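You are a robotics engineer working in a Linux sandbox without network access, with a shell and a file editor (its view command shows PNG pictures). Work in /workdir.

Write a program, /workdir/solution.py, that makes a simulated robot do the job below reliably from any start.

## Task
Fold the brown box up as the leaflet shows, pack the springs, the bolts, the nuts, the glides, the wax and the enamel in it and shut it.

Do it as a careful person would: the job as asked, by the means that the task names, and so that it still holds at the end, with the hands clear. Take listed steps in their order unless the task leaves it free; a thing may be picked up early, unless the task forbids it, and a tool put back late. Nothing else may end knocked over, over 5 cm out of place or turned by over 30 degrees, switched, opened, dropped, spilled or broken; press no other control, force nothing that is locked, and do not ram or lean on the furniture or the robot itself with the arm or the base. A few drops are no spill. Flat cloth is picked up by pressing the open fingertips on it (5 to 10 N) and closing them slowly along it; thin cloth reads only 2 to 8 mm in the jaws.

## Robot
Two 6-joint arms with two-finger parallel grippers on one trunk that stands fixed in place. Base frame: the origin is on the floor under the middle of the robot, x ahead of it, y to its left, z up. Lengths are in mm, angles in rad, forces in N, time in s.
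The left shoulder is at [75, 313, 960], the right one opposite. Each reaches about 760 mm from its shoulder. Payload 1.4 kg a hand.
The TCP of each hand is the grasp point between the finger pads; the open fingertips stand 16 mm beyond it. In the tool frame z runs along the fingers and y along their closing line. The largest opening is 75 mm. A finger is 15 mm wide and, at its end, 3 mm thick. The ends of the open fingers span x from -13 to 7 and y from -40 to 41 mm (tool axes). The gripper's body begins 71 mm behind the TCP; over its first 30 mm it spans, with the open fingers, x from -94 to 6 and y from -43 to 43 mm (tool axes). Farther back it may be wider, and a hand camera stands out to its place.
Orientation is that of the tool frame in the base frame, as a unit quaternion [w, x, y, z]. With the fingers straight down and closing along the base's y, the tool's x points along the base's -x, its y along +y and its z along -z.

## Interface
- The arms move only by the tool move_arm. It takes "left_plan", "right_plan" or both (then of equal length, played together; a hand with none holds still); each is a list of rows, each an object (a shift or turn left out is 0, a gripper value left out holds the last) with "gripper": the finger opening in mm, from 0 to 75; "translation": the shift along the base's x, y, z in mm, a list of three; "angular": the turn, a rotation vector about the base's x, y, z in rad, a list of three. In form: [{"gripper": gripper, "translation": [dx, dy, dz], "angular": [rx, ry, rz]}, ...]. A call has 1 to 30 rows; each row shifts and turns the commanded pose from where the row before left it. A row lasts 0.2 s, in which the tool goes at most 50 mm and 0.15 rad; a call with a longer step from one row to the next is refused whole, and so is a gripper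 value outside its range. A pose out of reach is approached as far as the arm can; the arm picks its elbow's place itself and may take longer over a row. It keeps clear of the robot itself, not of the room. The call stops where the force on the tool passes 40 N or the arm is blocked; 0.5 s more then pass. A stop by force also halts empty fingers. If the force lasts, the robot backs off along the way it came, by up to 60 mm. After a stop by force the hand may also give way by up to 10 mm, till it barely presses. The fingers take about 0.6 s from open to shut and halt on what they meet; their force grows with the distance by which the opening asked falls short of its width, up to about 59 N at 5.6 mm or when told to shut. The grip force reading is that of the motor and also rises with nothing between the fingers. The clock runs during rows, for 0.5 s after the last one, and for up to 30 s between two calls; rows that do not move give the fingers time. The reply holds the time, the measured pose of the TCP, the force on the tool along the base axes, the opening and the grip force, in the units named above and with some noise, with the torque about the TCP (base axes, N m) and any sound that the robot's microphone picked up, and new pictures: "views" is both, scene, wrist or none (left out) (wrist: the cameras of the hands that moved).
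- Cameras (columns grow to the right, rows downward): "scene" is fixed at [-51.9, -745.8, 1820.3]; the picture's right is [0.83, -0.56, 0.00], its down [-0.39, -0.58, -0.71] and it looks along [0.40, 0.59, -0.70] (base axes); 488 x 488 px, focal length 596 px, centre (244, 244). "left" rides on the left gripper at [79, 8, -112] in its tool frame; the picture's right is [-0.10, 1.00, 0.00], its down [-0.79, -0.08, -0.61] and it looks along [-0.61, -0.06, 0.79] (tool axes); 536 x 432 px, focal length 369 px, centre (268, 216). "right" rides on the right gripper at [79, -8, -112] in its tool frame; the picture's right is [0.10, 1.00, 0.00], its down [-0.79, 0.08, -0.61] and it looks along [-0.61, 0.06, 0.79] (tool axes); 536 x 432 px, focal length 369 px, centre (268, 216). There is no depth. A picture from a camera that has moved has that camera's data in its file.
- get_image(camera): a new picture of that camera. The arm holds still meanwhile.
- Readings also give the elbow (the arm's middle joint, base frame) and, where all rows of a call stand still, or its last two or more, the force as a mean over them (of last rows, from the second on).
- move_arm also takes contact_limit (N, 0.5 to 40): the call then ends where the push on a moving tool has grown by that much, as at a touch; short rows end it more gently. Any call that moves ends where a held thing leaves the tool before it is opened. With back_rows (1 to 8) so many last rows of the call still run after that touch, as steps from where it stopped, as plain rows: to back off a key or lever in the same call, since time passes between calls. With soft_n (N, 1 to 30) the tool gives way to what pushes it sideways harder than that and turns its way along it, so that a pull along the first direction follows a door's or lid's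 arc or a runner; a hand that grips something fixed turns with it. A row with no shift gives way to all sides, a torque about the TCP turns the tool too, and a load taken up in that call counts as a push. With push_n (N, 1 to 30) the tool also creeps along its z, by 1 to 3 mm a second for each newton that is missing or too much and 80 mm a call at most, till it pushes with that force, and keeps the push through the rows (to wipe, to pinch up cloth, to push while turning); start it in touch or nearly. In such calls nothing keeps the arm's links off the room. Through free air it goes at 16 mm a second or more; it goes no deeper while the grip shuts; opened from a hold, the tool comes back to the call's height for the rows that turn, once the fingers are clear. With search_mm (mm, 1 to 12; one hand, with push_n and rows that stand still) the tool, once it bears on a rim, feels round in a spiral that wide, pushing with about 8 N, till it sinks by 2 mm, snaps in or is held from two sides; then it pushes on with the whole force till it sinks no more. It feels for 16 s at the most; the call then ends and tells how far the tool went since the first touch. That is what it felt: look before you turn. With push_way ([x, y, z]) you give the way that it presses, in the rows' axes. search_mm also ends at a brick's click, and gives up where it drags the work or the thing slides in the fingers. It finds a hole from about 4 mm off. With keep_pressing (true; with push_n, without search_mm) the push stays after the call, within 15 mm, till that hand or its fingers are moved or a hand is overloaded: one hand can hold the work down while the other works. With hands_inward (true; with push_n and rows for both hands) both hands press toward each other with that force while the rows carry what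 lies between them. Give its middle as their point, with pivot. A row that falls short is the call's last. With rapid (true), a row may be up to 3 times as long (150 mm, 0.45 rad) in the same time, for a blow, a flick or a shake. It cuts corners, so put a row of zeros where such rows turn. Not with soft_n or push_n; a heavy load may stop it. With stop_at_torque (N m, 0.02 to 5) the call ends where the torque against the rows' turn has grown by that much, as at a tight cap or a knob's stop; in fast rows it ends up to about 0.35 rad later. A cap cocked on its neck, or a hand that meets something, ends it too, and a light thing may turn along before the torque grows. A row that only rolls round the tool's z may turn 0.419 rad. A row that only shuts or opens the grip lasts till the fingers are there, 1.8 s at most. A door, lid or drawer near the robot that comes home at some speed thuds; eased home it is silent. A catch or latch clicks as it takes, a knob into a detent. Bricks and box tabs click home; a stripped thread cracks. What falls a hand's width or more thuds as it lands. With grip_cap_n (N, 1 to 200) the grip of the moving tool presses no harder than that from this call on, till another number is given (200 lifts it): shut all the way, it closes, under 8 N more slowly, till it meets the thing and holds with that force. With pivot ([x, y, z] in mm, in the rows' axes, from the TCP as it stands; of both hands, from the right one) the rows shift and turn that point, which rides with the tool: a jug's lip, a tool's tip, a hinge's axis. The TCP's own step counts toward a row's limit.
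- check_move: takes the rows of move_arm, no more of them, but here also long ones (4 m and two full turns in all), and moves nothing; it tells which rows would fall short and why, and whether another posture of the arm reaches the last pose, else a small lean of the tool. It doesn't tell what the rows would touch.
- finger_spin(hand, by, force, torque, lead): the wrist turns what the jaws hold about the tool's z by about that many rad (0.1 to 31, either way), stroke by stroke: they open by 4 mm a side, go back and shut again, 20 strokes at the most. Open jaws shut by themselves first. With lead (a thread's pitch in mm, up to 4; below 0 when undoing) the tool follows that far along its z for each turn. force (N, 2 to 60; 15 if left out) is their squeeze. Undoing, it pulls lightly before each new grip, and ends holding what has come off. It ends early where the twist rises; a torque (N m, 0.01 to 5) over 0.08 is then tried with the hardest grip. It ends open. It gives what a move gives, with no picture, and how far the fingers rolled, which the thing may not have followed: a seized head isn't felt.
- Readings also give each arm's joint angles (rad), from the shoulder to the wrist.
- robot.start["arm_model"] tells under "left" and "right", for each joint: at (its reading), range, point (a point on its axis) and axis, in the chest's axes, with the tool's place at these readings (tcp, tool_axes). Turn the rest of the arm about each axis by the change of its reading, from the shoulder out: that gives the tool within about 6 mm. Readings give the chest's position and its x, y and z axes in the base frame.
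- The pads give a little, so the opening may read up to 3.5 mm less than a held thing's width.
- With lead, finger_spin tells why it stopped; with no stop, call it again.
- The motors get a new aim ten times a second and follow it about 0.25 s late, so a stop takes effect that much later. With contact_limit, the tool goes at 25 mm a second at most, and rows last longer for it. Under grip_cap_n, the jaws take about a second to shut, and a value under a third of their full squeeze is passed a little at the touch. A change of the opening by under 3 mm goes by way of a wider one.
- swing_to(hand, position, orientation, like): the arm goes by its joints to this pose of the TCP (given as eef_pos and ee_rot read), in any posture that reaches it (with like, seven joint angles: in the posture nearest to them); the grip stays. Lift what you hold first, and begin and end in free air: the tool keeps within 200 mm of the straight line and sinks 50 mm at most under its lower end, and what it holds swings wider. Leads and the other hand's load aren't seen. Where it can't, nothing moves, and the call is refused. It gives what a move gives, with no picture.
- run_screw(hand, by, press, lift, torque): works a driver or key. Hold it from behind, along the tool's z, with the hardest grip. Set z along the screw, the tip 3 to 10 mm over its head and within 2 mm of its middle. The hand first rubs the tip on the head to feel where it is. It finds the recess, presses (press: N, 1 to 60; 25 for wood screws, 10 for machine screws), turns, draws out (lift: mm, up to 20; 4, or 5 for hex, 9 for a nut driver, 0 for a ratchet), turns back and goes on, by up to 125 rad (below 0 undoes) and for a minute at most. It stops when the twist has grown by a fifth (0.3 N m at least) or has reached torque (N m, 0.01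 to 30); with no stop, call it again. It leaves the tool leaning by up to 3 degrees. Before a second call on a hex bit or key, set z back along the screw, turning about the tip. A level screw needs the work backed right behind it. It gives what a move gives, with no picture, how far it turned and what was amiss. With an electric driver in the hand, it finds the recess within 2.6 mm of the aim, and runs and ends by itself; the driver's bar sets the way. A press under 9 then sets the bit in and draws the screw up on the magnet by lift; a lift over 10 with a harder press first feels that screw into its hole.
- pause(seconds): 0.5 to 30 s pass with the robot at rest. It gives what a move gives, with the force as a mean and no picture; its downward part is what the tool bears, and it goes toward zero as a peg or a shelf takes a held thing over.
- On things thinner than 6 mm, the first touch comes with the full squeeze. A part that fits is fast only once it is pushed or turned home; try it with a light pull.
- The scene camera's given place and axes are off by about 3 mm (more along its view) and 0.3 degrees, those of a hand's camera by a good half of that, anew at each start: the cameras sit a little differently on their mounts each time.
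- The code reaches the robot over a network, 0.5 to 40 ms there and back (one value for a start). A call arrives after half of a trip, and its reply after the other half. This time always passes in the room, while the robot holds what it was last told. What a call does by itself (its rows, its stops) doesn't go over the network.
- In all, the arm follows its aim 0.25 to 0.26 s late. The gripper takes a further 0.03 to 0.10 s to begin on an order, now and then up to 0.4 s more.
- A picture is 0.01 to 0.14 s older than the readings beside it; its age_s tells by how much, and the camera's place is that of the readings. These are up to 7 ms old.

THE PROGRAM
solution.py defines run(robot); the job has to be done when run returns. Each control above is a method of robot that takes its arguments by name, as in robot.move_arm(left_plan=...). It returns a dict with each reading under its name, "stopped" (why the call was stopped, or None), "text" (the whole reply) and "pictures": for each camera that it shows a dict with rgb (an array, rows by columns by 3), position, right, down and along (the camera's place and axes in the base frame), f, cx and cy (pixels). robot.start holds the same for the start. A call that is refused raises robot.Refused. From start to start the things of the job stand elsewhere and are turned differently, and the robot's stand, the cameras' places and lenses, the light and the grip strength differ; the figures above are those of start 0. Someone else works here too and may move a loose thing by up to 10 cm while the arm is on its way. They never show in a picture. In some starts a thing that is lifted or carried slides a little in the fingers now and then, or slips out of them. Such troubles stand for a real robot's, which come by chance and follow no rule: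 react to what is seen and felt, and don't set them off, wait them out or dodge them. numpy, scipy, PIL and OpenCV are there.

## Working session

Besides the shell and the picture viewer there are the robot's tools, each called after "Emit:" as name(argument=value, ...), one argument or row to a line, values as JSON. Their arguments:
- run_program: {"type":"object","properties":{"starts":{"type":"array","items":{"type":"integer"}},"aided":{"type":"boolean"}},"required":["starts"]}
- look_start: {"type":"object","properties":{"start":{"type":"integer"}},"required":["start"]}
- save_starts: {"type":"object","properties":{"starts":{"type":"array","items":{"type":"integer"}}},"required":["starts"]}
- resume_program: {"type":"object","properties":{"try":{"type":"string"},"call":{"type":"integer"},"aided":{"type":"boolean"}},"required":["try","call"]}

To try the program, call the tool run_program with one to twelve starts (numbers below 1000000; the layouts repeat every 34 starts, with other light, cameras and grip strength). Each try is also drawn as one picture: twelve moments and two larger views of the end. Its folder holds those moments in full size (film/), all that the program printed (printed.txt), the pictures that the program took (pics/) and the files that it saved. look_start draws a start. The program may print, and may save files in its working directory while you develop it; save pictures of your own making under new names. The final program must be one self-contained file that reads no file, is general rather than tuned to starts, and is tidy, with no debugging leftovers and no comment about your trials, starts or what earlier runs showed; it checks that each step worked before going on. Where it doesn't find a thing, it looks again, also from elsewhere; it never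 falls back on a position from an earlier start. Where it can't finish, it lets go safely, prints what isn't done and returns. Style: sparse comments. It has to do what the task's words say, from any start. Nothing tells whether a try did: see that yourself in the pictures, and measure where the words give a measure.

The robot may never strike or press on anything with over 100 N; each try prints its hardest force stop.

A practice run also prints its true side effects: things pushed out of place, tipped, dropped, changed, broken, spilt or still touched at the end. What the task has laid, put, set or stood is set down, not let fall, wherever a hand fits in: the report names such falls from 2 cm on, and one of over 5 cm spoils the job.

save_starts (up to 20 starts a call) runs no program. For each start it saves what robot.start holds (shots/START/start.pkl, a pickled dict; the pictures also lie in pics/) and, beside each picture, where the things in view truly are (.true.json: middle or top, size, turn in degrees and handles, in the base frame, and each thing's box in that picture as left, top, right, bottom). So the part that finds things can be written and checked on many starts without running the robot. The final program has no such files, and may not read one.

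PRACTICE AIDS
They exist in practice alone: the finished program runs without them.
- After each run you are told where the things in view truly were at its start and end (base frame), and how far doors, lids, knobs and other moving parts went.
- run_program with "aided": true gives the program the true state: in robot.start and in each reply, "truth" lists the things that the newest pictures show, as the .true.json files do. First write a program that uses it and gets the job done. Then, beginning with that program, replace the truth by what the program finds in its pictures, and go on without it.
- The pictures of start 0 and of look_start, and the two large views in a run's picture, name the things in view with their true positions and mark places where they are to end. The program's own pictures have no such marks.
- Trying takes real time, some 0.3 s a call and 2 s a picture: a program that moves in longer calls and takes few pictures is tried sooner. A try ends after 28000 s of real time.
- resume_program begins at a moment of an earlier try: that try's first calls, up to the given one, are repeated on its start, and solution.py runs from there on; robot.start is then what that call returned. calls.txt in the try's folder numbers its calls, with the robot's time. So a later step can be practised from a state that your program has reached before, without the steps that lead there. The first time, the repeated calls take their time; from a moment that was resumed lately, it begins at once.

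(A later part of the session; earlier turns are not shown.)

```bash
cd /workdir/dev; sed -n 128,245p fold.py
```

```text
            def way(deg, f=force, down=0, bite=2.5):
                edge = H + axis * place + swivel(axis, deg) @ (L * u + 1.5 * UP)
                at = (lowest_corner(R0), -np.sign(R0[:, 1] @ u) * (2.5 + .21 * bite), 16 - bite)
                return Way(edge, swivel(axis, max(tilt, deg + ahead)) @ R0, 0, -u * f - UP * down, at)
            return way
        s, way, held = self.plan_flap(name, make, (0, top), places, (6, 12, 18, 24), depths, 20, (0,), [name, 'top', 'inner'])
        self.hold(OTHER[s], held)
        self.travel(s, way(0).by(u * 7), grip_cap_n=10)
        self.look(s)
        for _ in range(3):
            Q, t = self.shape()[end]
            bite = np.clip((Q @ (H + L * u + 1.5 * UP) + t)[2] - .5, 2.5, 9)
            start = np.degrees(np.arcsin((bite - 2.5) / L))
            rig.reach(s, way(start, 0, 0, bite).by(u * 7 + UP * 6), step=20)
            self.lean_on(s, [way(start, 0, down, bite).by(u * 6) for down in (0, 3)], held, step=3, rest=2)
            rig.show('down', s)  #D
            self.lean_on(s, [way(start, force + 1, 3, bite)], held, rest=3)
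            rig.show('push', s)  #D
            stages = np.linspace(start, top, 4)
            for a, deg in zip(stages, stages[1:]):
                self.lean_on(s, [way(k, force, 0, bite) for k in ((a + deg) / 2, deg)], held, step=3, rot=.03, rest=2)
                rig.show(f'{deg:.0f}', s)  #D
                if (rig.here(s, rig.goal[s].at, True).p - way(deg).p) @ u < -12:
                    self.lean_on(s, [way(deg, 0).by(UP * 15), way(deg, 0).by(UP * 15 + u * 14)], held)
                    break
            else:
                rig.wait(8)
                back = [way(deg * k, f * force, 0, bite) for k, f in ((.8, .6), (.6, .3), (.45, 0))]
                self.lean_on(s, back + [back[-1].by(u * 12), back[-1].by(u * 14 + UP * 25)], held, step=5, rot=.04)
                self.angle[name] = 15
            self.look(s, {name: (0, 30)})
            if self.angle[name] > 8:
                break
        self.unhold(OTHER[s], held)

    def fold_over(self, name, depths, final):
        """Pushes a raised flap up and over, far enough for it to spring back to upright."""
        rig, (H, u, _) = self.rig, crease(self.angle, name)
        axis, L, start = np.cross(u, UP), span(name), self.angle[name]
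        bite = min(15, L * np.sin(np.radians(start)) - 1.5)

        def make(place, R0, tilt):
            x, face, flat = lowest_corner(R0), -np.sign(R0[:, 1] @ u), 102 + tilt

            def way(deg, f=1):
                Q, R = swivel(axis, deg), swivel(axis, tilt) @ R0
                force = f * np.interp(deg, (70, 100, 150), (5, 3.5, 3)) * (Q @ UP if deg > 90 else -u)
                if deg > flat:
                    return Way(H + axis * place + Q @ ((L - np.interp(deg - flat, (5, 30), (bite, 15))) * u - 1.5 * UP), R, 0, force, (x, face * 3, 16))
                return Way(H + axis * place + Q @ (L * u - 1.5 * UP), R, 0, force, (x, face * (3 + .21 * bite), 16 - bite))
            return way
        s, way, held = self.plan_flap(name, make, (start, 90, final), (0, -30, 30, -60, 60), (0, 8, 16, 24), depths, 18, (1, 2), [name])
        self.hold(OTHER[s], held)
        self.travel(s, way(start).by(u * 9), grip_cap_n=10)
        self.look(s)
        rig.reach(s, way(start, 0).by(u * 9 + UP), step=20, tol=1.5)
        self.lean_on(s, [way(start, 0), way(start)], held, rest=1)
        now, extra, dwell = start, vec(0, 0, 0), [8, 4, 2, 1]
        for _ in range(28):
            deg = min(final, now + 13)
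            ways = [way(k) for k in ((now + deg) / 2, deg)]
            self.lean_on(s, [w.but(force=w.force + extra) for w in ways], held, step=4, rest=1)
            if self.pressed_to(s, name) > final - 3:
                rig.wait(dwell.pop())
            w, now = ways[-1], max(start, self.pressed_to(s, name))
            rig.show(f'{deg:.0f} now {now:.0f} extra {extra}', s)  #D
            if not dwell:
                break
            total = w.force + extra + (w.p - rig.here(s, w.at, True).p) * (.15, .15, 1.5 * (now > 115))
            extra = np.r_[total[:2] * min(1, 10 / np.hypot(*total[:2])), np.clip(total[2], -15, 3)] - w.force
        peek(self, s, name)  #D
        clear = way(90, 0).by(u * 14)
        self.lean_on(s, [way(deg, (deg - 90) / 90) for deg in np.linspace(final - 8, 90, 5)] + [clear, clear.by(UP * 55)], held, step=10)
        self.angle[name] = .62 * final - 4
        self.look(s, ranges(name))
        self.unhold(OTHER[s], held)

    def fold_ear(self, name, final):
        rig, (_, hinge, u, _) = self.rig, PARTS[name]
        m, n, start = np.sign(hinge[0]), u[1], self.angle[name]
        shape_at = lru_cache(None)(lambda deg: self.shape(**{name: deg}))

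        def options():
            for s, yaw, (tilt, toward) in product(SIGN, range(0, 360, 30), [(0, 0), *product((15, 30), (45, 90, 135, 180))]):
                R = swivel(np.cross(level(toward) * (-m, -n, 0), UP), tilt) @ aim(-UP, level(yaw))

                def way(deg, f=1, R=R):
                    spot = m * np.interp(deg, (90, final), (130, 113)), hinge[1] + n * 49
                    return touching(shape_at(deg), name, spot, R, f * max(deg, 0) / 100)
                path = [(way(deg), shape_at(deg)) for deg in (final, 90, start)]
                high = (2 * path[0][0].p[2] + path[1][0].p[2]) / 3 - 18
                yield high / 4 + tilt / 20, s, path, way
        spots = [(0, (x, -n * y, 3)) for x in (0, -m * 40) for y in (0, 40)]
        room, s, way, held = self.planner().pair(options(), lambda _: spots, [shape_at(90), shape_at(final)], 18, skip=[name], clear_of_tip=0)
        print('  plan', name, s, f'room {room:.1f} z', way(0).R[:, 2] * 57, 'x', way(0).R[:, 0], 'contact', way(90).p[2], way(final).p[2], 'hold', held.p, held.R[:, 2] * 57, held.R[:, 0])  #D
        self.hold(OTHER[s], held)
        self.travel(s, way(start - 15, 0), grip_cap_n=10)
        self.look(s, {name: (start - 16, start + 16)})
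        start = self.angle[name]
        shape_at.cache_clear()
        rig.reach(s, way(start - 15, 0), step=20, tol=2)
        rig.show('pre', s)  #D
        self.lean_on(s, [way(deg) for deg in np.linspace(start, final, 13)], held, rest=2)
        rig.show('over', s)  #D
        rig.wait(12)
        peek(self, s, name)  #D
        self.lean_on(s, [way(deg, max(0, deg - 90) / 60) for deg in np.linspace(final - 10, 70, 8)] + [way(70, 0).by(UP * 70)], held, step=10)
        self.angle[name] = 87
        self.look(s, ranges(name))
        self.unhold(OTHER[s], held)

    def seat_side(self, side):
        """Presses on the top edge of an ear till it stands on the floor, which brings its side wall upright."""
        rig, m = self.rig, np.sign(PARTS[side][1][0])

        def options():
            for s, (end, n), facing, tilt in product(SIGN, (('front', 1), ('back', -1)), (1, -1), (0, -15, 15)):
                name = f'{side} {end} ear'
```

```bash
cd /workdir/dev; cat rig3.py plan.py box.py kin.py main.py debug.py harness.py
```

```text
FLEX = vec(0, 0.03, 0.11, 0.33, 0.53, 0)
PLAY = vec(0, 0.11, 0.15, 0.14, 0.12, 0)
MASSES = vec(1.2, 1.0, 0.45, 0.4, 0.7) * 9.81e-3
STIFF = vec(200, 330, 300, 12, 12, 9)
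STICK = np.radians([.13, .25, .2, .5, .42, .55])
TIP = vec(0, 0, 16)
UP = vec(0, 0, 1)
OTHER = {'left': 'right', 'right': 'left'}


class Trouble(Exception):
    pass


def true_pose(side, q, x, load=0):
    """Where the tool truly is, given joint readings, the arm's calibration x and outside torques."""
    pts, axes, p, R = chain(side, q)
    cs = np.array([(pts[1] + pts[2]) / 2, (pts[2] + pts[3]) / 2, (pts[3] + pts[4]) / 2, pts[4] + R[:, 2] * 20, pts[4] + R @ vec(5, 0, 70)])
    t = np.zeros(6)
    for j in range(1, 6):
        d = MASSES[j - 1:] @ (cs[j - 1:] - pts[j])
        t[j] = d[0] * axes[j][1] - d[1] * axes[j][0]
    t = t - load
    p, R = fk(side, q + np.radians(x[:6] + FLEX * t + PLAY * np.tanh(t / .05)))
    B = turn(np.radians(x[9:12]))
    o = vec(60, 300 * SIGN[side], 920)
    return B @ (p - o) + o + x[6:9], B @ R


def unit(v):
    return np.asarray(v, float) / np.linalg.norm(v)


def aim(z, x):
    z = unit(z)
    x = unit(vec(*x) - z * (z @ x))
    return np.array([x, np.cross(z, x), z]).T


def swivel(axis, deg):
    return turn(np.asarray(axis) * np.radians(deg))


def level(deg):
    return vec(np.cos(np.radians(deg)), np.sin(np.radians(deg)), 0)


class Way:
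    """A hand's goal: the tool point `at` lies at p, with axes R, and pushes with `force`."""

    def __init__(self, p, R, grip=None, force=(0, 0, 0), at=TIP):
        self.p, self.R, self.grip, self.force, self.at = vec(*p), R, grip, vec(*force), vec(*at)

    def but(self, **kw):
        return Way(**{**self.__dict__, **kw})

    def by(self, d):
        return self.but(p=self.p + d)

    def slack(self):
        return self.but(force=(0, 0, 0))

    def tcp(self):
        return self.p - self.R @ self.at


class Rig:
    """Both arms, moved in a working frame with origin o and axes F."""

    def __init__(self, robot):
        self.robot = robot
        self.last = robot.start
        self.cal = {s: np.zeros(18) for s in SIGN}
        self.o, self.F = vec(0, 0, 0), np.eye(3)
        self.cmd = {s: self.read(s) for s in SIGN}
        self.aim = {s: self.q(s) for s in SIGN}
        self.drag = {s: np.zeros(6) for s in SIGN}
        self.goal = {}
        self.sounds, self.slipped = [], False
        self.wall = max(leftmost(self.balls('left')) + 20, 510)

    def read(self, s):
        return vec(*self.last[s + '_eef_pos']), quat(self.last[s + '_ee_rot'])

    def q(self, s):
        return np.delete(self.last[s + '_joint angles'], 2)

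    def balls(self, s):
        return arm_balls(s, self.q(s), self.last[s + '_grip_width'])

    def strain(self, s):
        return STIFF * (ik(s, *self.cmd[s])[0] - ik(s, *self.read(s))[0] - self.drag[s])

    def here(self, s, at=TIP, loaded=False):
        q = self.q(s)
        p, R = true_pose(s, q, self.cal[s], self.strain(s) if loaded else 0)
        p = p + self.read(s)[0] - fk(s, q)[0]
        return Way(self.F.T @ (p + R @ at - self.o), self.F.T @ R, at=at)

    def push(self, s, at=TIP):
        """The force that the tool exerts, from how far the joints trail their aims."""
        pts, axes, p, R = chain(s, self.q(s))
        doubt = STIFF * np.maximum(STICK, .004)
        J = np.cross(axes, p + R @ at - pts) / 1000
        return self.F.T @ np.linalg.lstsq(J / doubt[:, None], self.strain(s) / doubt, rcond=None)[0]

    def joints(self, s, w, rounds=3):
        """Joint readings at which the hand is truly at w, the torques for its push, and the margin of reach."""
        R = self.F @ w.R
        p = self.F @ w.tcp() + self.o
        pr, Rr = p, R
        for _ in range(rounds):
            q = ik(s, pr, Rr)[0]
            pts, axes, p0, R0 = chain(s, q)
            tau = (np.cross(p0 + R0 @ w.at - pts, self.F @ w.force) * axes).sum(1) / 1000
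            pt, Rt = true_pose(s, q, self.cal[s], tau)
            pr, Rr = p - (pt - p0), R0 @ Rt.T @ R
        q, m = ik(s, pr, Rr)
        return q, tau, m

    def command(self, s, w):
        q, tau, m = self.joints(s, w)
        if m < 0:
            print('  REACH', s, w.p, np.degrees(q), round(m, 2))
        if w is not self.goal.get(s):
            self.drag[s] = np.clip(self.drag[s] + 4 * (q - self.aim[s]), -STICK, STICK)
        self.aim[s], self.goal[s] = q, w
        return fk(s, q + tau / STIFF + self.drag[s])

    def guard(self, stations):
        """Refuses a move on which the arms would come too near each other."""
        now = {s: self.q(s) for s in SIGN}
        least = min(10, ball_gap(*[arm_balls(s, now[s]) for s in SIGN]) - 3)
        for station in stations:
            then = {**now, **{s: self.joints(s, w, 1)[0] for s, w in station.items()}}
            for k in (.33, .67, 1):
                if ball_gap(*[arm_balls(s, now[s] + k * (then[s] - now[s])) for s in SIGN]) < least:
                    raise Trouble('the arms would meet')
            now = then

    def go(self, goals, step=35, rot=.12, rest=0, views='none', **kw):
        """Moves the hands through their lists of ways; False if the move ended early."""
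        goals, self.slipped = {s: g if isinstance(g, list) else [g] for s, g in goals.items()}, False
        plans, passed = {s: [] for s in goals}, {s: [self.cmd[s]] for s in goals}
        count = max(len(g) for g in goals.values())
        self.guard([{s: g[min(k, len(g) - 1)] for s, g in goals.items()} for k in range(count)])
        for k in range(count):
            legs = {}
            for s, g in goals.items():
                w = g[min(k, len(g) - 1)]
                p, R = self.command(s, w)
                legs[s] = p - self.cmd[s][0], log(R @ self.cmd[s][1].T), w.grip
                self.cmd[s] = p, R
            n = int(max(1, *[np.ceil(max(np.linalg.norm(d) / step, np.linalg.norm(a) / rot)) for d, a, _ in legs.values()]))
            for s, (d, a, grip) in legs.items():
                row = {'translation': (d / n).tolist(), 'angular': (a / n).tolist()}
                plans[s] += [row if grip is None else {**row, 'gripper': float(grip)}] * n
                p, R = passed[s][-1]
                passed[s] += [(p + d * (j + 1) / n, turn(a * (j + 1) / n) @ R) for j in range(n)]
        n = len(plans[s]) + rest
        for i in range(0, n, 30):
            rows = {s + '_plan': (p + [{}] * rest)[i:i + 30] for s, p in plans.items()}
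            self.note(self.robot.move_arm(**rows, views=views if i + 30 >= n else 'none', **kw))
            short = [k for k in self.last if 'out of reach' in k]
            if self.last['stopped'] or short:
                print('  STOP', (self.last['stopped'] or '')[:70], [(k, self.last[k]) for k in short])
                if 'blocked' in (self.last['stopped'] or '') and leftmost(self.balls('left')) > self.wall - 45:
                    self.wall = leftmost(self.balls('left')) - 5
                self.slipped = 'held thing' in (self.last['stopped'] or '')
                done = i + int(re.search(r'row (\d+)', self.last['stopped'])[1]) if self.slipped else 0
                for s in SIGN:
                    self.pin(s, passed[s][min(done, len(passed[s]) - 1)] if self.slipped and s in goals else self.read(s))
                return False
        return True

    def note(self, reply):
        self.last = reply
        self.sounds += re.findall('[a-z]+', str(reply.get('heard', '')))

    def pin(self, s, pose):
        """A stop leaves the commanded pose unknown; a swing to a stated pose close by settles it."""
        for p, R in (pose, self.read(s), (self.read(s)[0] + 3 * UP, self.read(s)[1])):
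            try:
                self.note(self.robot.swing_to(hand=s, position=p.tolist(), orientation=np.roll(Rot.from_matrix(R).as_quat(), 1).tolist(), like=self.last[s + '_joint angles']))
            except self.robot.Refused as e:
                print('  refused', s, e)
                continue
            if not self.last['stopped']:
                self.cmd[s] = p, R
                return
        self.cmd[s] = self.read(s)

    def reach(self, s, ways, tol=1., **kw):
        """Goes to a pose in free air and works off what joint friction leaves."""
        ok = self.go({s: ways}, rest=3, **kw)
        w = self.goal[s]
        for _ in range(3):
            if not ok or abs(w.p - self.here(s, w.at).p).max() < tol:
                break
            e = self.aim[s] - ik(s, *self.read(s))[0]
            fresh = np.where(e * self.drag[s] > 0, self.drag[s] + e, np.sign(e) * STICK * .8)
            self.drag[s] = np.where(abs(e) > vec(1, 1, 1.5, 2.5, 2.5, 5) * 1e-3, fresh, self.drag[s])
            ok = self.go({s: w}, rest=2)
        return ok

    def snap(self, hands, views):
        self.note(self.robot.move_arm(**{s + '_plan': [{}] for s in hands}, views=views))

    def wait(self, seconds):
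        self.note(self.robot.pause(seconds=seconds))

    def show(self, label, s):
        g = self.goal[s]
        h = self.here(s, g.at, True)
        print(f'{self.robot.n} {label} {s[0]} at', h.p, 'err', h.p - g.p, np.degrees(log(h.R @ g.R.T)), 'push', self.push(s, g.at))


class Planner:
    """Rates hand poses by the room (mm) that they leave to joint limits, the robot's stand, the wall, the leaflet, the box and loose items."""

    def __init__(self, rig, board, items):
        self.rig, self.board, self.items = rig, board, items

    def room(self, s, w, placed, skip=(), clear_of_tip=34):
        rig = self.rig
        q, tau, margin = rig.joints(s, w, 1)
        if margin < 0:
            return margin * 100 - 20, None
        aimed = q + tau / STIFF
        cloud = arm_balls(s, q, w.grip)
        if w.force.any():
            cloud = np.r_[cloud, arm_balls(s, aimed, w.grip)]
            margin = min(margin, ik(s, *fk(s, aimed))[1])
        stand = (np.hypot(np.maximum(cloud[:, 0] - 162, 0), np.maximum(cloud[:, 2] - 893, 0)) - cloud[:, 3])[cloud[:, 2] > 815].min()
        own = hand_cloud(w.grip)
        hand = own @ w.R.T + w.tcp()
        loose = min([item.gaps(hand).min() for item in self.items if np.linalg.norm(item.c - w.p) < 220], default=99)
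        hand = hand[own[:, 2] < 16 - clear_of_tip]
        world = hand @ rig.F.T + rig.o - self.board
        leaflet = (200 + .3 * world[:, 2] - world[:, 0])[abs(world[:, 1]) < 260].min(initial=99)
        room = min(margin * 100, stand - 6, (rig.wall - leftmost(cloud)) / 3, leaflet - 5, loose - 4, hand[:, 2].min() - 3, panel_gap(hand, placed, skip) - 2)
        return room, cloud

    def rate(self, s, path, **kw):
        """Least room along a list of (way, panel frames), and the points that the arm sweeps."""
        least, clouds = 15, []
        for w, placed in path:
            room, cloud = self.room(s, w, placed, **kw)
            least = min(least, room)
            if cloud is None or least < -5:
                return min(least, -6), None
            clouds.append(cloud)
        return least, np.concatenate(clouds)

    def best(self, options, **kw):
        """options: (cost, side, path, payload); gives the workable ones, best first, with room and swept points."""
        rated = []
        for cost, s, path, payload in sorted(options, key=lambda o: o[0]):
            if len(rated) >= 24 and 15 - cost < sorted(r[0] for r in rated)[-24]:
                break
            room, cloud = self.rate(s, path, **kw)
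            if cloud is not None:
                rated.append((room - cost, room, cost, s, cloud, payload))
        return sorted(rated, key=lambda r: -r[0])

    def holds(self, s, spots, shapes, force):
        """Ways of pressing a closed hand on one of the spots, clear of the box in all its shapes."""
        out = []
        for spot in spots:
            away = self.rig.F.T @ (self.rig.F @ spot + self.rig.o - (60, 300 * SIGN[s], 0))
            bearing = np.degrees(np.arctan2(away[1], away[0]))
            for tilt, off in [(0, 0)] + [(t, o) for t in (15, 28, 38, 47) for o in (-70, -35, 0, 35, 70)]:
                for roll in (-90, -45, 0, 45, 90):
                    R = swivel(np.cross(level(bearing + off), UP), tilt) @ aim(-UP, level(bearing + 180 + roll))
                    if R[2, 0] > .3:
                        continue
                    w = Way(spot, R, 0, (0, 0, -force), (-6 * np.clip(R[2, 0] * 8, -1, 1), 0, 16))
                    room, cloud = self.room(s, w, shapes[0], clear_of_tip=20)
                    if room > 0:
                        hand = hand_cloud(0)
                        hand = hand[hand[:, 2] < -4] @ R.T + w.tcp()
                        room = min(room, 15, *[panel_gap(hand, placed) - 2 for placed in shapes])
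                        out.append((room, tilt / 15, w, cloud))
        return out

    def pair(self, options, spots, shapes, force, **kw):
        """The best worker out of the options, with a way for the other hand to hold the blank meanwhile.

        spots(payload) lists (cost, place) for the holding hand."""
        best, known = (-1e9,), {}
        for score, room, cost, s, cloud, payload in self.best(options, **kw)[:24]:
            if score < best[0]:
                break
            for price, spot in spots(payload):
                key = (s, *spot)
                if score - price < best[0]:
                    continue
                if key not in known:
                    known[key] = self.holds(OTHER[s], [vec(*spot)], shapes, force)
                for space, lean, w, points in known[key]:
                    if min(room, space) - cost - price - lean > best[0]:
                        apart = (ball_gap(cloud, points) - 12) / 1.5
                        least = min(room, space, apart)
                        best = max(best, (least - cost - price - lean - 20 * (least < 0), least, s, payload, w), key=lambda b: b[0])
        if len(best) == 1 or best[1] < -3:
            raise Trouble('no room for the hands')
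        return best[1:]


def both_halves(half):
    return half + [(-x, y) for x, y in half[::-1]]


def blank():
    """name: parent, hinge point, outward direction and outline, as the blank lies flat."""
    parts = {'base': (None, (0, 0), (0, 1), both_halves([(101.6, -96.6), (101.6, 96.3)])),
             'front': ('base', (0, 96.3), (0, 1), both_halves([(101, 96.3), (101, 149.5)])),
             'top': ('front', (0, 149.5), (0, 1), both_halves([(98.5, 149.5), (98, 156.3)])),
             'inner': ('top', (0, 156.3), (0, 1), both_halves([(97.8, 156.3), (96.8, 206.3)])),
             'back': ('base', (0, -96.6), (0, -1), both_halves([(101, -149.7), (101, -96.6)])),
             'lid': ('back', (0, -149.7), (0, -1), both_halves([(97, -332.5), (97, -149.7)])),
             'flap': ('lid', (0, -332.5), (0, -1), both_halves([(81, -378), (92, -332.5)]))}
    for side, m in (('near', -1), ('far', 1)):
        def mirrored(points, n=1):
            return [(m * x, n * y) for x, y in points][::m * n]
        parts[side] = ('base', (m * 101.6, 0), (m, 0), mirrored([(101.6, -93.3), (154.7, -93.3), (154.7, 93.3), (101.6, 93.3)]))
        for end, n in (('front', 1), ('back', -1)):
            parts[f'{side} {end} ear'] = (side, (m * 128, n * 93.3), (0, n), mirrored([(104, 93.3), (152.8, 93.3), (152.8, 132), (142.3, 153.1), (104, 153.1)], n))
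        parts[side + ' wing'] = ('lid', (m * 97, -255), (m, 0), mirrored([(97, -325.8), (142.3, -310), (142.4, -204), (122.8, -176.5), (108, -163), (97, -156)]))
    return {k: (p, vec(*h, 1.5), vec(*u, 0), np.array(o, float)) for k, (p, h, u, o) in parts.items()}


PARTS = blank()


def frames(angles):
    """Each panel's rotation and shift from the flat blank, for crease angles in degrees."""
    out = {}
    for name, (parent, hinge, u, _) in PARTS.items():
        if parent is None:
            out[name] = np.eye(3), np.zeros(3)
        else:
            R, t = out[parent]
            Q = swivel(np.cross(u, UP), angles[name])
            out[name] = R @ Q, R @ (hinge - Q @ hinge) + t
    return out


def crease(angles, name):
    """A crease's middle, its flap's direction when unfolded, and the direction that the flap first moves in."""
    parent, hinge, u, _ = PARTS[name]
    R, t = frames(angles)[parent]
    return R @ hinge + t, R @ u, R @ UP


def span(name):
    _, hinge, u, outline = PARTS[name]
    return ((outline - hinge[:2]) @ u[:2]).max()


def grid(xs, ys, zs):
    return np.stack(np.meshgrid(xs, ys, zs), -1).reshape(-1, 3)


FINGER_RIBS = ((16, -6, 3), (6, -16, 5), (-6, -28, 7.5), (-18, -40, 10), (-30, -52, 14), (-45, -82, 20), (-60, -92, 25))
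FINGER = np.array([(x, y, z) for z, back, thick in FINGER_RIBS for x in np.linspace(back, 6, 2 + int(-back / 22)) for y in (0, thick)])
PALM = np.r_[grid(np.linspace(-94, 6, 6), np.linspace(-45, 45, 5), (-71, -101)),
             [(-44 + 36 * np.cos(a), 36 * np.sin(a), z) for a in np.arange(8) * np.pi / 4 for z in (-122, -144)],
             grid((25, 48), (0,), (-110,)), grid((67, 99), (-22, 0, 22), (-102, -134))]
HAND_BALLS = np.array([(-6, 0, 0, 18), (-22, 0, -38, 30), (-62, 0, -55, 32), (-44, 0, -125, 42), (35, 0, -110, 14), (60, 0, -114, 14), (83, 0, -118, 24)]
                      + [(x, y, -85, 33) for x in (-20, -68) for y in (-20, 20)])


def hand_cloud(grip):
    f = FINGER + (0, (grip or 0) / 2, 0)
    f[:, 1] = np.minimum(f[:, 1], 52)
    return np.r_[f, f * (1, -1, 1), PALM]


def arm_balls(side, q, grip=0):
    """Balls (x, y, z, radius) that cover an arm."""
    (_, shoulder, elbow, wrist, roll, _), axes, p, R = chain(side, q)
    across, motor = axes[1], axes[4] * SIGN[side]
    along = turn(across * FORE_BEND) @ unit(wrist - elbow)
    balls = [(*shoulder + (elbow - shoulder) * k, 34) for k in (.4, .55, .7, .85)]
    balls += [(*p + across * k, 36) for p in (elbow, (elbow + wrist - along * 170) / 2, wrist - along * 170) for k in (-20, 20)]
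    balls += [(*wrist - along * k, 34) for k in (35, 70, 105, 140)]
    balls += [(*wrist, 42), (*(wrist + roll) / 2 + motor * 30, 40)] + [(*roll + motor * k, 37) for k in (0, 35, 70)]
    hand = HAND_BALLS + (0, 0, 0, (grip or 0) / 3) * (HAND_BALLS[:, 2:3] > -60)
    return np.r_[balls, np.c_[hand[:, :3] @ R.T + p, hand[:, 3]]]


def leftmost(balls):
    return (balls[:, 1] + balls[:, 3]).max()


def ball_gap(a, b):
    return (cdist(a[:, :3], b[:, :3]) - a[:, 3:] - b[:, 3]).min()


def panel_gap(points, placed, skip=()):
    gap = 1e3
    for name, (R, t) in placed.items():
        if name not in skip:
            outline = PARTS[name][3]
            P = (points - t) @ R
            d = np.maximum(np.maximum((*outline.min(0), 0) - P, P - (*outline.max(0), 3)), 0)
            gap = min(gap, np.sqrt((d * d).sum(1).min()))
    return gap


def finger_skin():
    z, back, thick = np.array(FINGER_RIBS[::-1], float).T
    return np.array([(x, y, h) for h in np.arange(16, -50, -2.) for x in np.linspace(np.interp(h, z, back), 6, 5) for y in (0, np.interp(h, z, thick))])


SKIN = finger_skin()


def within(outline, P):
    edge = np.roll(outline, -1, 0) - outline
    side = edge[:, 0] * (P[:, 1, None] - outline[:, 1]) - edge[:, 1] * (P[:, 0, None] - outline[:, 0])
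    return (side >= 0).all(1) | (side <= 0).all(1)


def touching(placed, name, spot, R, force, face=1, grip=0):
    """The way in which a hand, a fingertip over a spot of the flat blank, bears on that panel's outer (1) or inner (-1) face."""
    Q, t = placed[name]
    skin, tip = np.r_[SKIN, SKIN * (1, -1, 1)], TIP
    if grip:
        finger = np.sign(R[2, 1])
        skin, tip = (SKIN + (0, grip / 2, 0)) * (1, finger, 1), TIP + (0, finger * grip / 2, 0)
    P = (skin - tip) @ R.T @ Q + (*spot, 0)
    k = np.argmax(np.where(within(PARTS[name][3], P), P[:, 2] * face, -1e3))
    return Way(Q @ (*P[k, :2], 1.5 - 1.5 * face) + t, R, grip, Q[:, 2] * face * force, skin[k])
import re
from copy import copy
from functools import lru_cache
from itertools import product

import numpy as np
import cv2
from scipy.ndimage import gaussian_filter1d as smooth
from scipy.optimize import least_squares
from scipy.spatial.distance import cdist
from scipy.spatial.transform import Rotation as Rot

DOWN = np.diag([-1.0, 1.0, -1.0])
LIMITS = np.array([[-2.58, 3.02], [-1.535, 2.059], [0.035, 3.054], [-1.535, 1.535], [0.035, 3.106], [-2.059, 2.059]])
UPPER, FORE, FORE_BEND, WRIST = 264.0, 252.3, 0.2403, 74.0
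TCP_OFF = np.array([44.0, 0.0, 166.4])
SIGN = {'left': 1.0, 'right': -1.0}


def vec(*a):
    return np.array(a, float)


def turn(v):
    return cv2.Rodrigues(np.asarray(v, float))[0]


def log(R):
    return Rot.from_matrix(R).as_rotvec()


def rx(a): return turn([a, 0, 0])
def ry(a): return turn([0, a, 0])
def rz(a): return turn([0, 0, a])


def quat(q):
    return Rot.from_quat([q[1], q[2], q[3], q[0]]).as_matrix()


def chain(side, q):
    """Joint points, joint axes, TCP and tool axes for six joint angles."""
    s = SIGN[side]
    A = rz(-s * q[0])
    up, out, n = A[:, 2], A[:, 0], A[:, 1]
    p1 = vec(60, 300 * s, 960)
    p2 = p1 + 20 * out
    p3 = p2 + UPPER * (np.sin(q[1]) * out + np.cos(q[1]) * up)
    a = q[1] + q[2] - FORE_BEND
    p4 = p3 + FORE * (np.sin(a) * out + np.cos(a) * up)
    B = A @ ry(q[1] + q[2] + q[3])
    p5 = p4 + WRIST * B[:, 2]
    C = B @ rx(-s * (q[4] - np.pi / 2))
    R = C @ rz(-s * q[5])
    axes = np.array([-s * up, n, n, n, -s * B[:, 0], -s * C[:, 2]])
    return np.array([p1, p2, p3, p4, p5, p5]), axes, p5 + R @ TCP_OFF, R


def fk(side, q):
    return chain(side, q)[2:]


def ik(side, p, R):
    """Joint angles for a tool pose and the margin (rad) to the nearest limit; below 0 it is out of reach."""
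    s = SIGN[side]
    w = p - R @ TCP_OFF - vec(60, 300 * s, 960)
    az = np.arctan2(w[1], w[0])
    A = rz(az)
    z = A.T @ R[:, 2]
    pitch = np.arctan2(z[0], z[2]) % (2 * np.pi)
    yaw = -np.arcsin(np.clip(z[1], -1, 1))
    M = (A @ ry(pitch) @ rx(yaw)).T @ R
    r = np.hypot(w[0], w[1]) - 20 - WRIST * np.sin(pitch)
    h = w[2] - WRIST * np.cos(pitch)
    d = np.hypot(r, h)
    bend = np.arccos(np.clip((d * d - UPPER ** 2 - FORE ** 2) / (2 * UPPER * FORE), -1, 1))
    q2 = np.arctan2(r, h) - np.arctan2(FORE * np.sin(bend), UPPER + FORE * np.cos(bend))
    q3 = bend + FORE_BEND
    q = vec(-s * az, q2, q3, pitch - q2 - q3, np.pi / 2 - s * yaw, -s * np.arctan2(M[1, 0], M[0, 0]))
    margin = min((q - LIMITS[:, 0]).min(), (LIMITS[:, 1] - q).min(), (UPPER + FORE - 6 - d) / 150)
    return q, margin


def run(robot):
    job = Folder(robot)
    begin(job)
    job.survey()
    for name, item in job.loose.items():
        if not item:
            job.locate(name)
        report_item(job, name, job.loose[name], 'survey')
    stages = [('sides', job.stand_up, 'far', 'near'), ('ears', job.fold_ears), ('front', job.fold_front)] + [(name, job.pack, name) for name in ITEMS]
    stages += [('wings', job.stand_up, 'far wing', 'near wing', 'flap'), ('lid', job.close)]
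    for label, step, *args in stages:
        print('==', label, robot.n, round(job.rig.last['time']))
        try:
            step(*args)
        except Trouble as e:
            print('!!', label, e)
            job.withdraw()
            if label == 'sides':
                break
    job.withdraw()
    peek(job, 'left', 'end')
    print('== end', robot.n, round(job.rig.last['time']))


TN = {'near': 'right side', 'far': 'left side', 'front': 'front wall', 'top': 'wall top', 'inner': 'inner wall', 'back': 'back wall', 'lid': 'lid', 'flap': 'lid flap',
      'near wing': 'right lid wing', 'far wing': 'left lid wing', **{f'{a} {e} ear': f'{b} {e} ear' for a, b in (('near', 'right'), ('far', 'left')) for e in ('front', 'back')}}
DEV = {'o': None, 'was': {}}


def true_box(job):
    b = job.rig.robot.truth.get('brown box')
    return b and (vec(*b['centre'][:2], 751), rz(np.radians(b['yaw'] + 180)))


def report(job, seen, loose):
    r = job.rig.robot
    if not r.truth:
        print(r.n, f'look {seen.points:.0f}', job.rig.o[:2], {k: f'{seen.angle[k]:.0f} s{seen.support[k]:.0f}' for k in loose})
        return
    O, F = true_box(job)
    T = {k: r.truth[n]['now'] for k, n in TN.items() if n in r.truth}
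    moved, err = O - DEV['O'], (job.rig.o - job.board[0]) - (O - DEV['O'])
    print(r.n, f'look {seen.points:.0f} moved', moved[:2], 'err', err[:2], f'{np.degrees(log(job.rig.F @ job.board[1].T @ DEV["F"] @ F.T)[2]):.1f} tilt {r.truth["brown box"]["tilt"]}',
          {k: f'{seen.angle[k]:.0f}/{T.get(k)} s{seen.support[k]:.0f}' for k in loose},
          'OFF', {k: f'{seen.angle[k]:.0f}/{v}' for k, v in T.items() if k not in loose and abs(seen.angle[k] - v) > 4},
          'NEW', {k: v for k, v in T.items() if k not in loose and abs(v - DEV['was'].get(k, 0)) > 3})
    DEV['was'].update({k: v for k, v in T.items() if k in loose or abs(v - DEV['was'].get(k, 0)) > 3})


def report_item(job, name, item, label=''):
    r = job.rig.robot
    t = r.truth.get(name)
    if item is None or not t or 'O' not in DEV:
        print(r.n, label, name, item and item.c, t and t['centre'])
        return
    own = item.into(*job.board)
    c = DEV['F'].T @ (vec(*t['centre']) - DEV['O'])
    yaw = (np.degrees(np.arctan2(own.R[1, 0], own.R[0, 0]) + log(DEV['F'])[2]) - t['yaw'] + 90) % 180 - 90
    print(r.n, label, name, 'true', c, 'err', own.c - c, f'yaw {yaw * (not is_round(name)):.0f} tilt {item.tilt():.0f}/{t["tilt"]}')


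def begin(job):
    if job.rig.robot.truth:
        DEV['O'], DEV['F'] = true_box(job)


def peek(job, s, name):
    r = job.rig.robot
    if r.truth:
        job.rig.snap([s], 'scene')
        T = {k: r.truth[n]['now'] for k, n in TN.items() if n in r.truth}
        print(r.n, 'peek', name, {k: v for k, v in T.items() if k == name or abs(v - DEV['was'].get(k, 0)) > 2 or name == 'end'})


import pickle as _pk


class _Logged:
    def __init__(self, robot):
        self._r = robot
        self.start = robot.start
        self.Refused = robot.Refused
        self._f = open('log.pkl', 'wb')
        self.n = 0
        self.truth = {}
        if STATE: self.n, self.truth = STATE['n'], STATE['truth']
        self._note('start', {}, robot.start)

    def _note(self, name, kw, out):
        o = dict(out)
        o['pictures'] = {c: {**{k: v for k, v in p.items() if k != 'rgb'}, 'png': cv2.imencode('.png', p['rgb'])[1]}
                         for c, p in out.get('pictures', {}).items()}
        self.last_truth = out.get('truth', []) or []
        for t in self.last_truth:
            self.truth[t['name'].replace('brown box ', '')] = t
        _pk.dump((self.n, name, kw, o), self._f)
        self._f.flush()
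        for k in out:
            if 'sound' in k or 'heard' in k: print('   HEARD', self.n, k, out[k])

    def mark(self, label, **data):
        _pk.dump((self.n, 'mark', dict(label=label, **data), {}), self._f)
        self._f.flush()

    def __getattr__(self, name):
        fn = getattr(self._r, name)

        def call(**kw):
            out = fn(**kw)
            self.n += 1
            self._note(name, kw, out)
            return out
        return call


_run = run


def run(robot):
    import sys, traceback
    np.set_printoptions(precision=1, suppress=True, linewidth=200)
    out, sys.stdout = sys.stdout, open('out.txt', 'w', buffering=1)
    try:
        _run(_Logged(robot))
    except Exception:
        traceback.print_exc(file=sys.stdout)
        print(traceback.format_exc()[-300:], file=out)
    sys.stdout = out
    print(' '.join(l.strip()[:70] for l in open('out.txt') if l.startswith('!!') or l.startswith('Not done'))[-300:])
```

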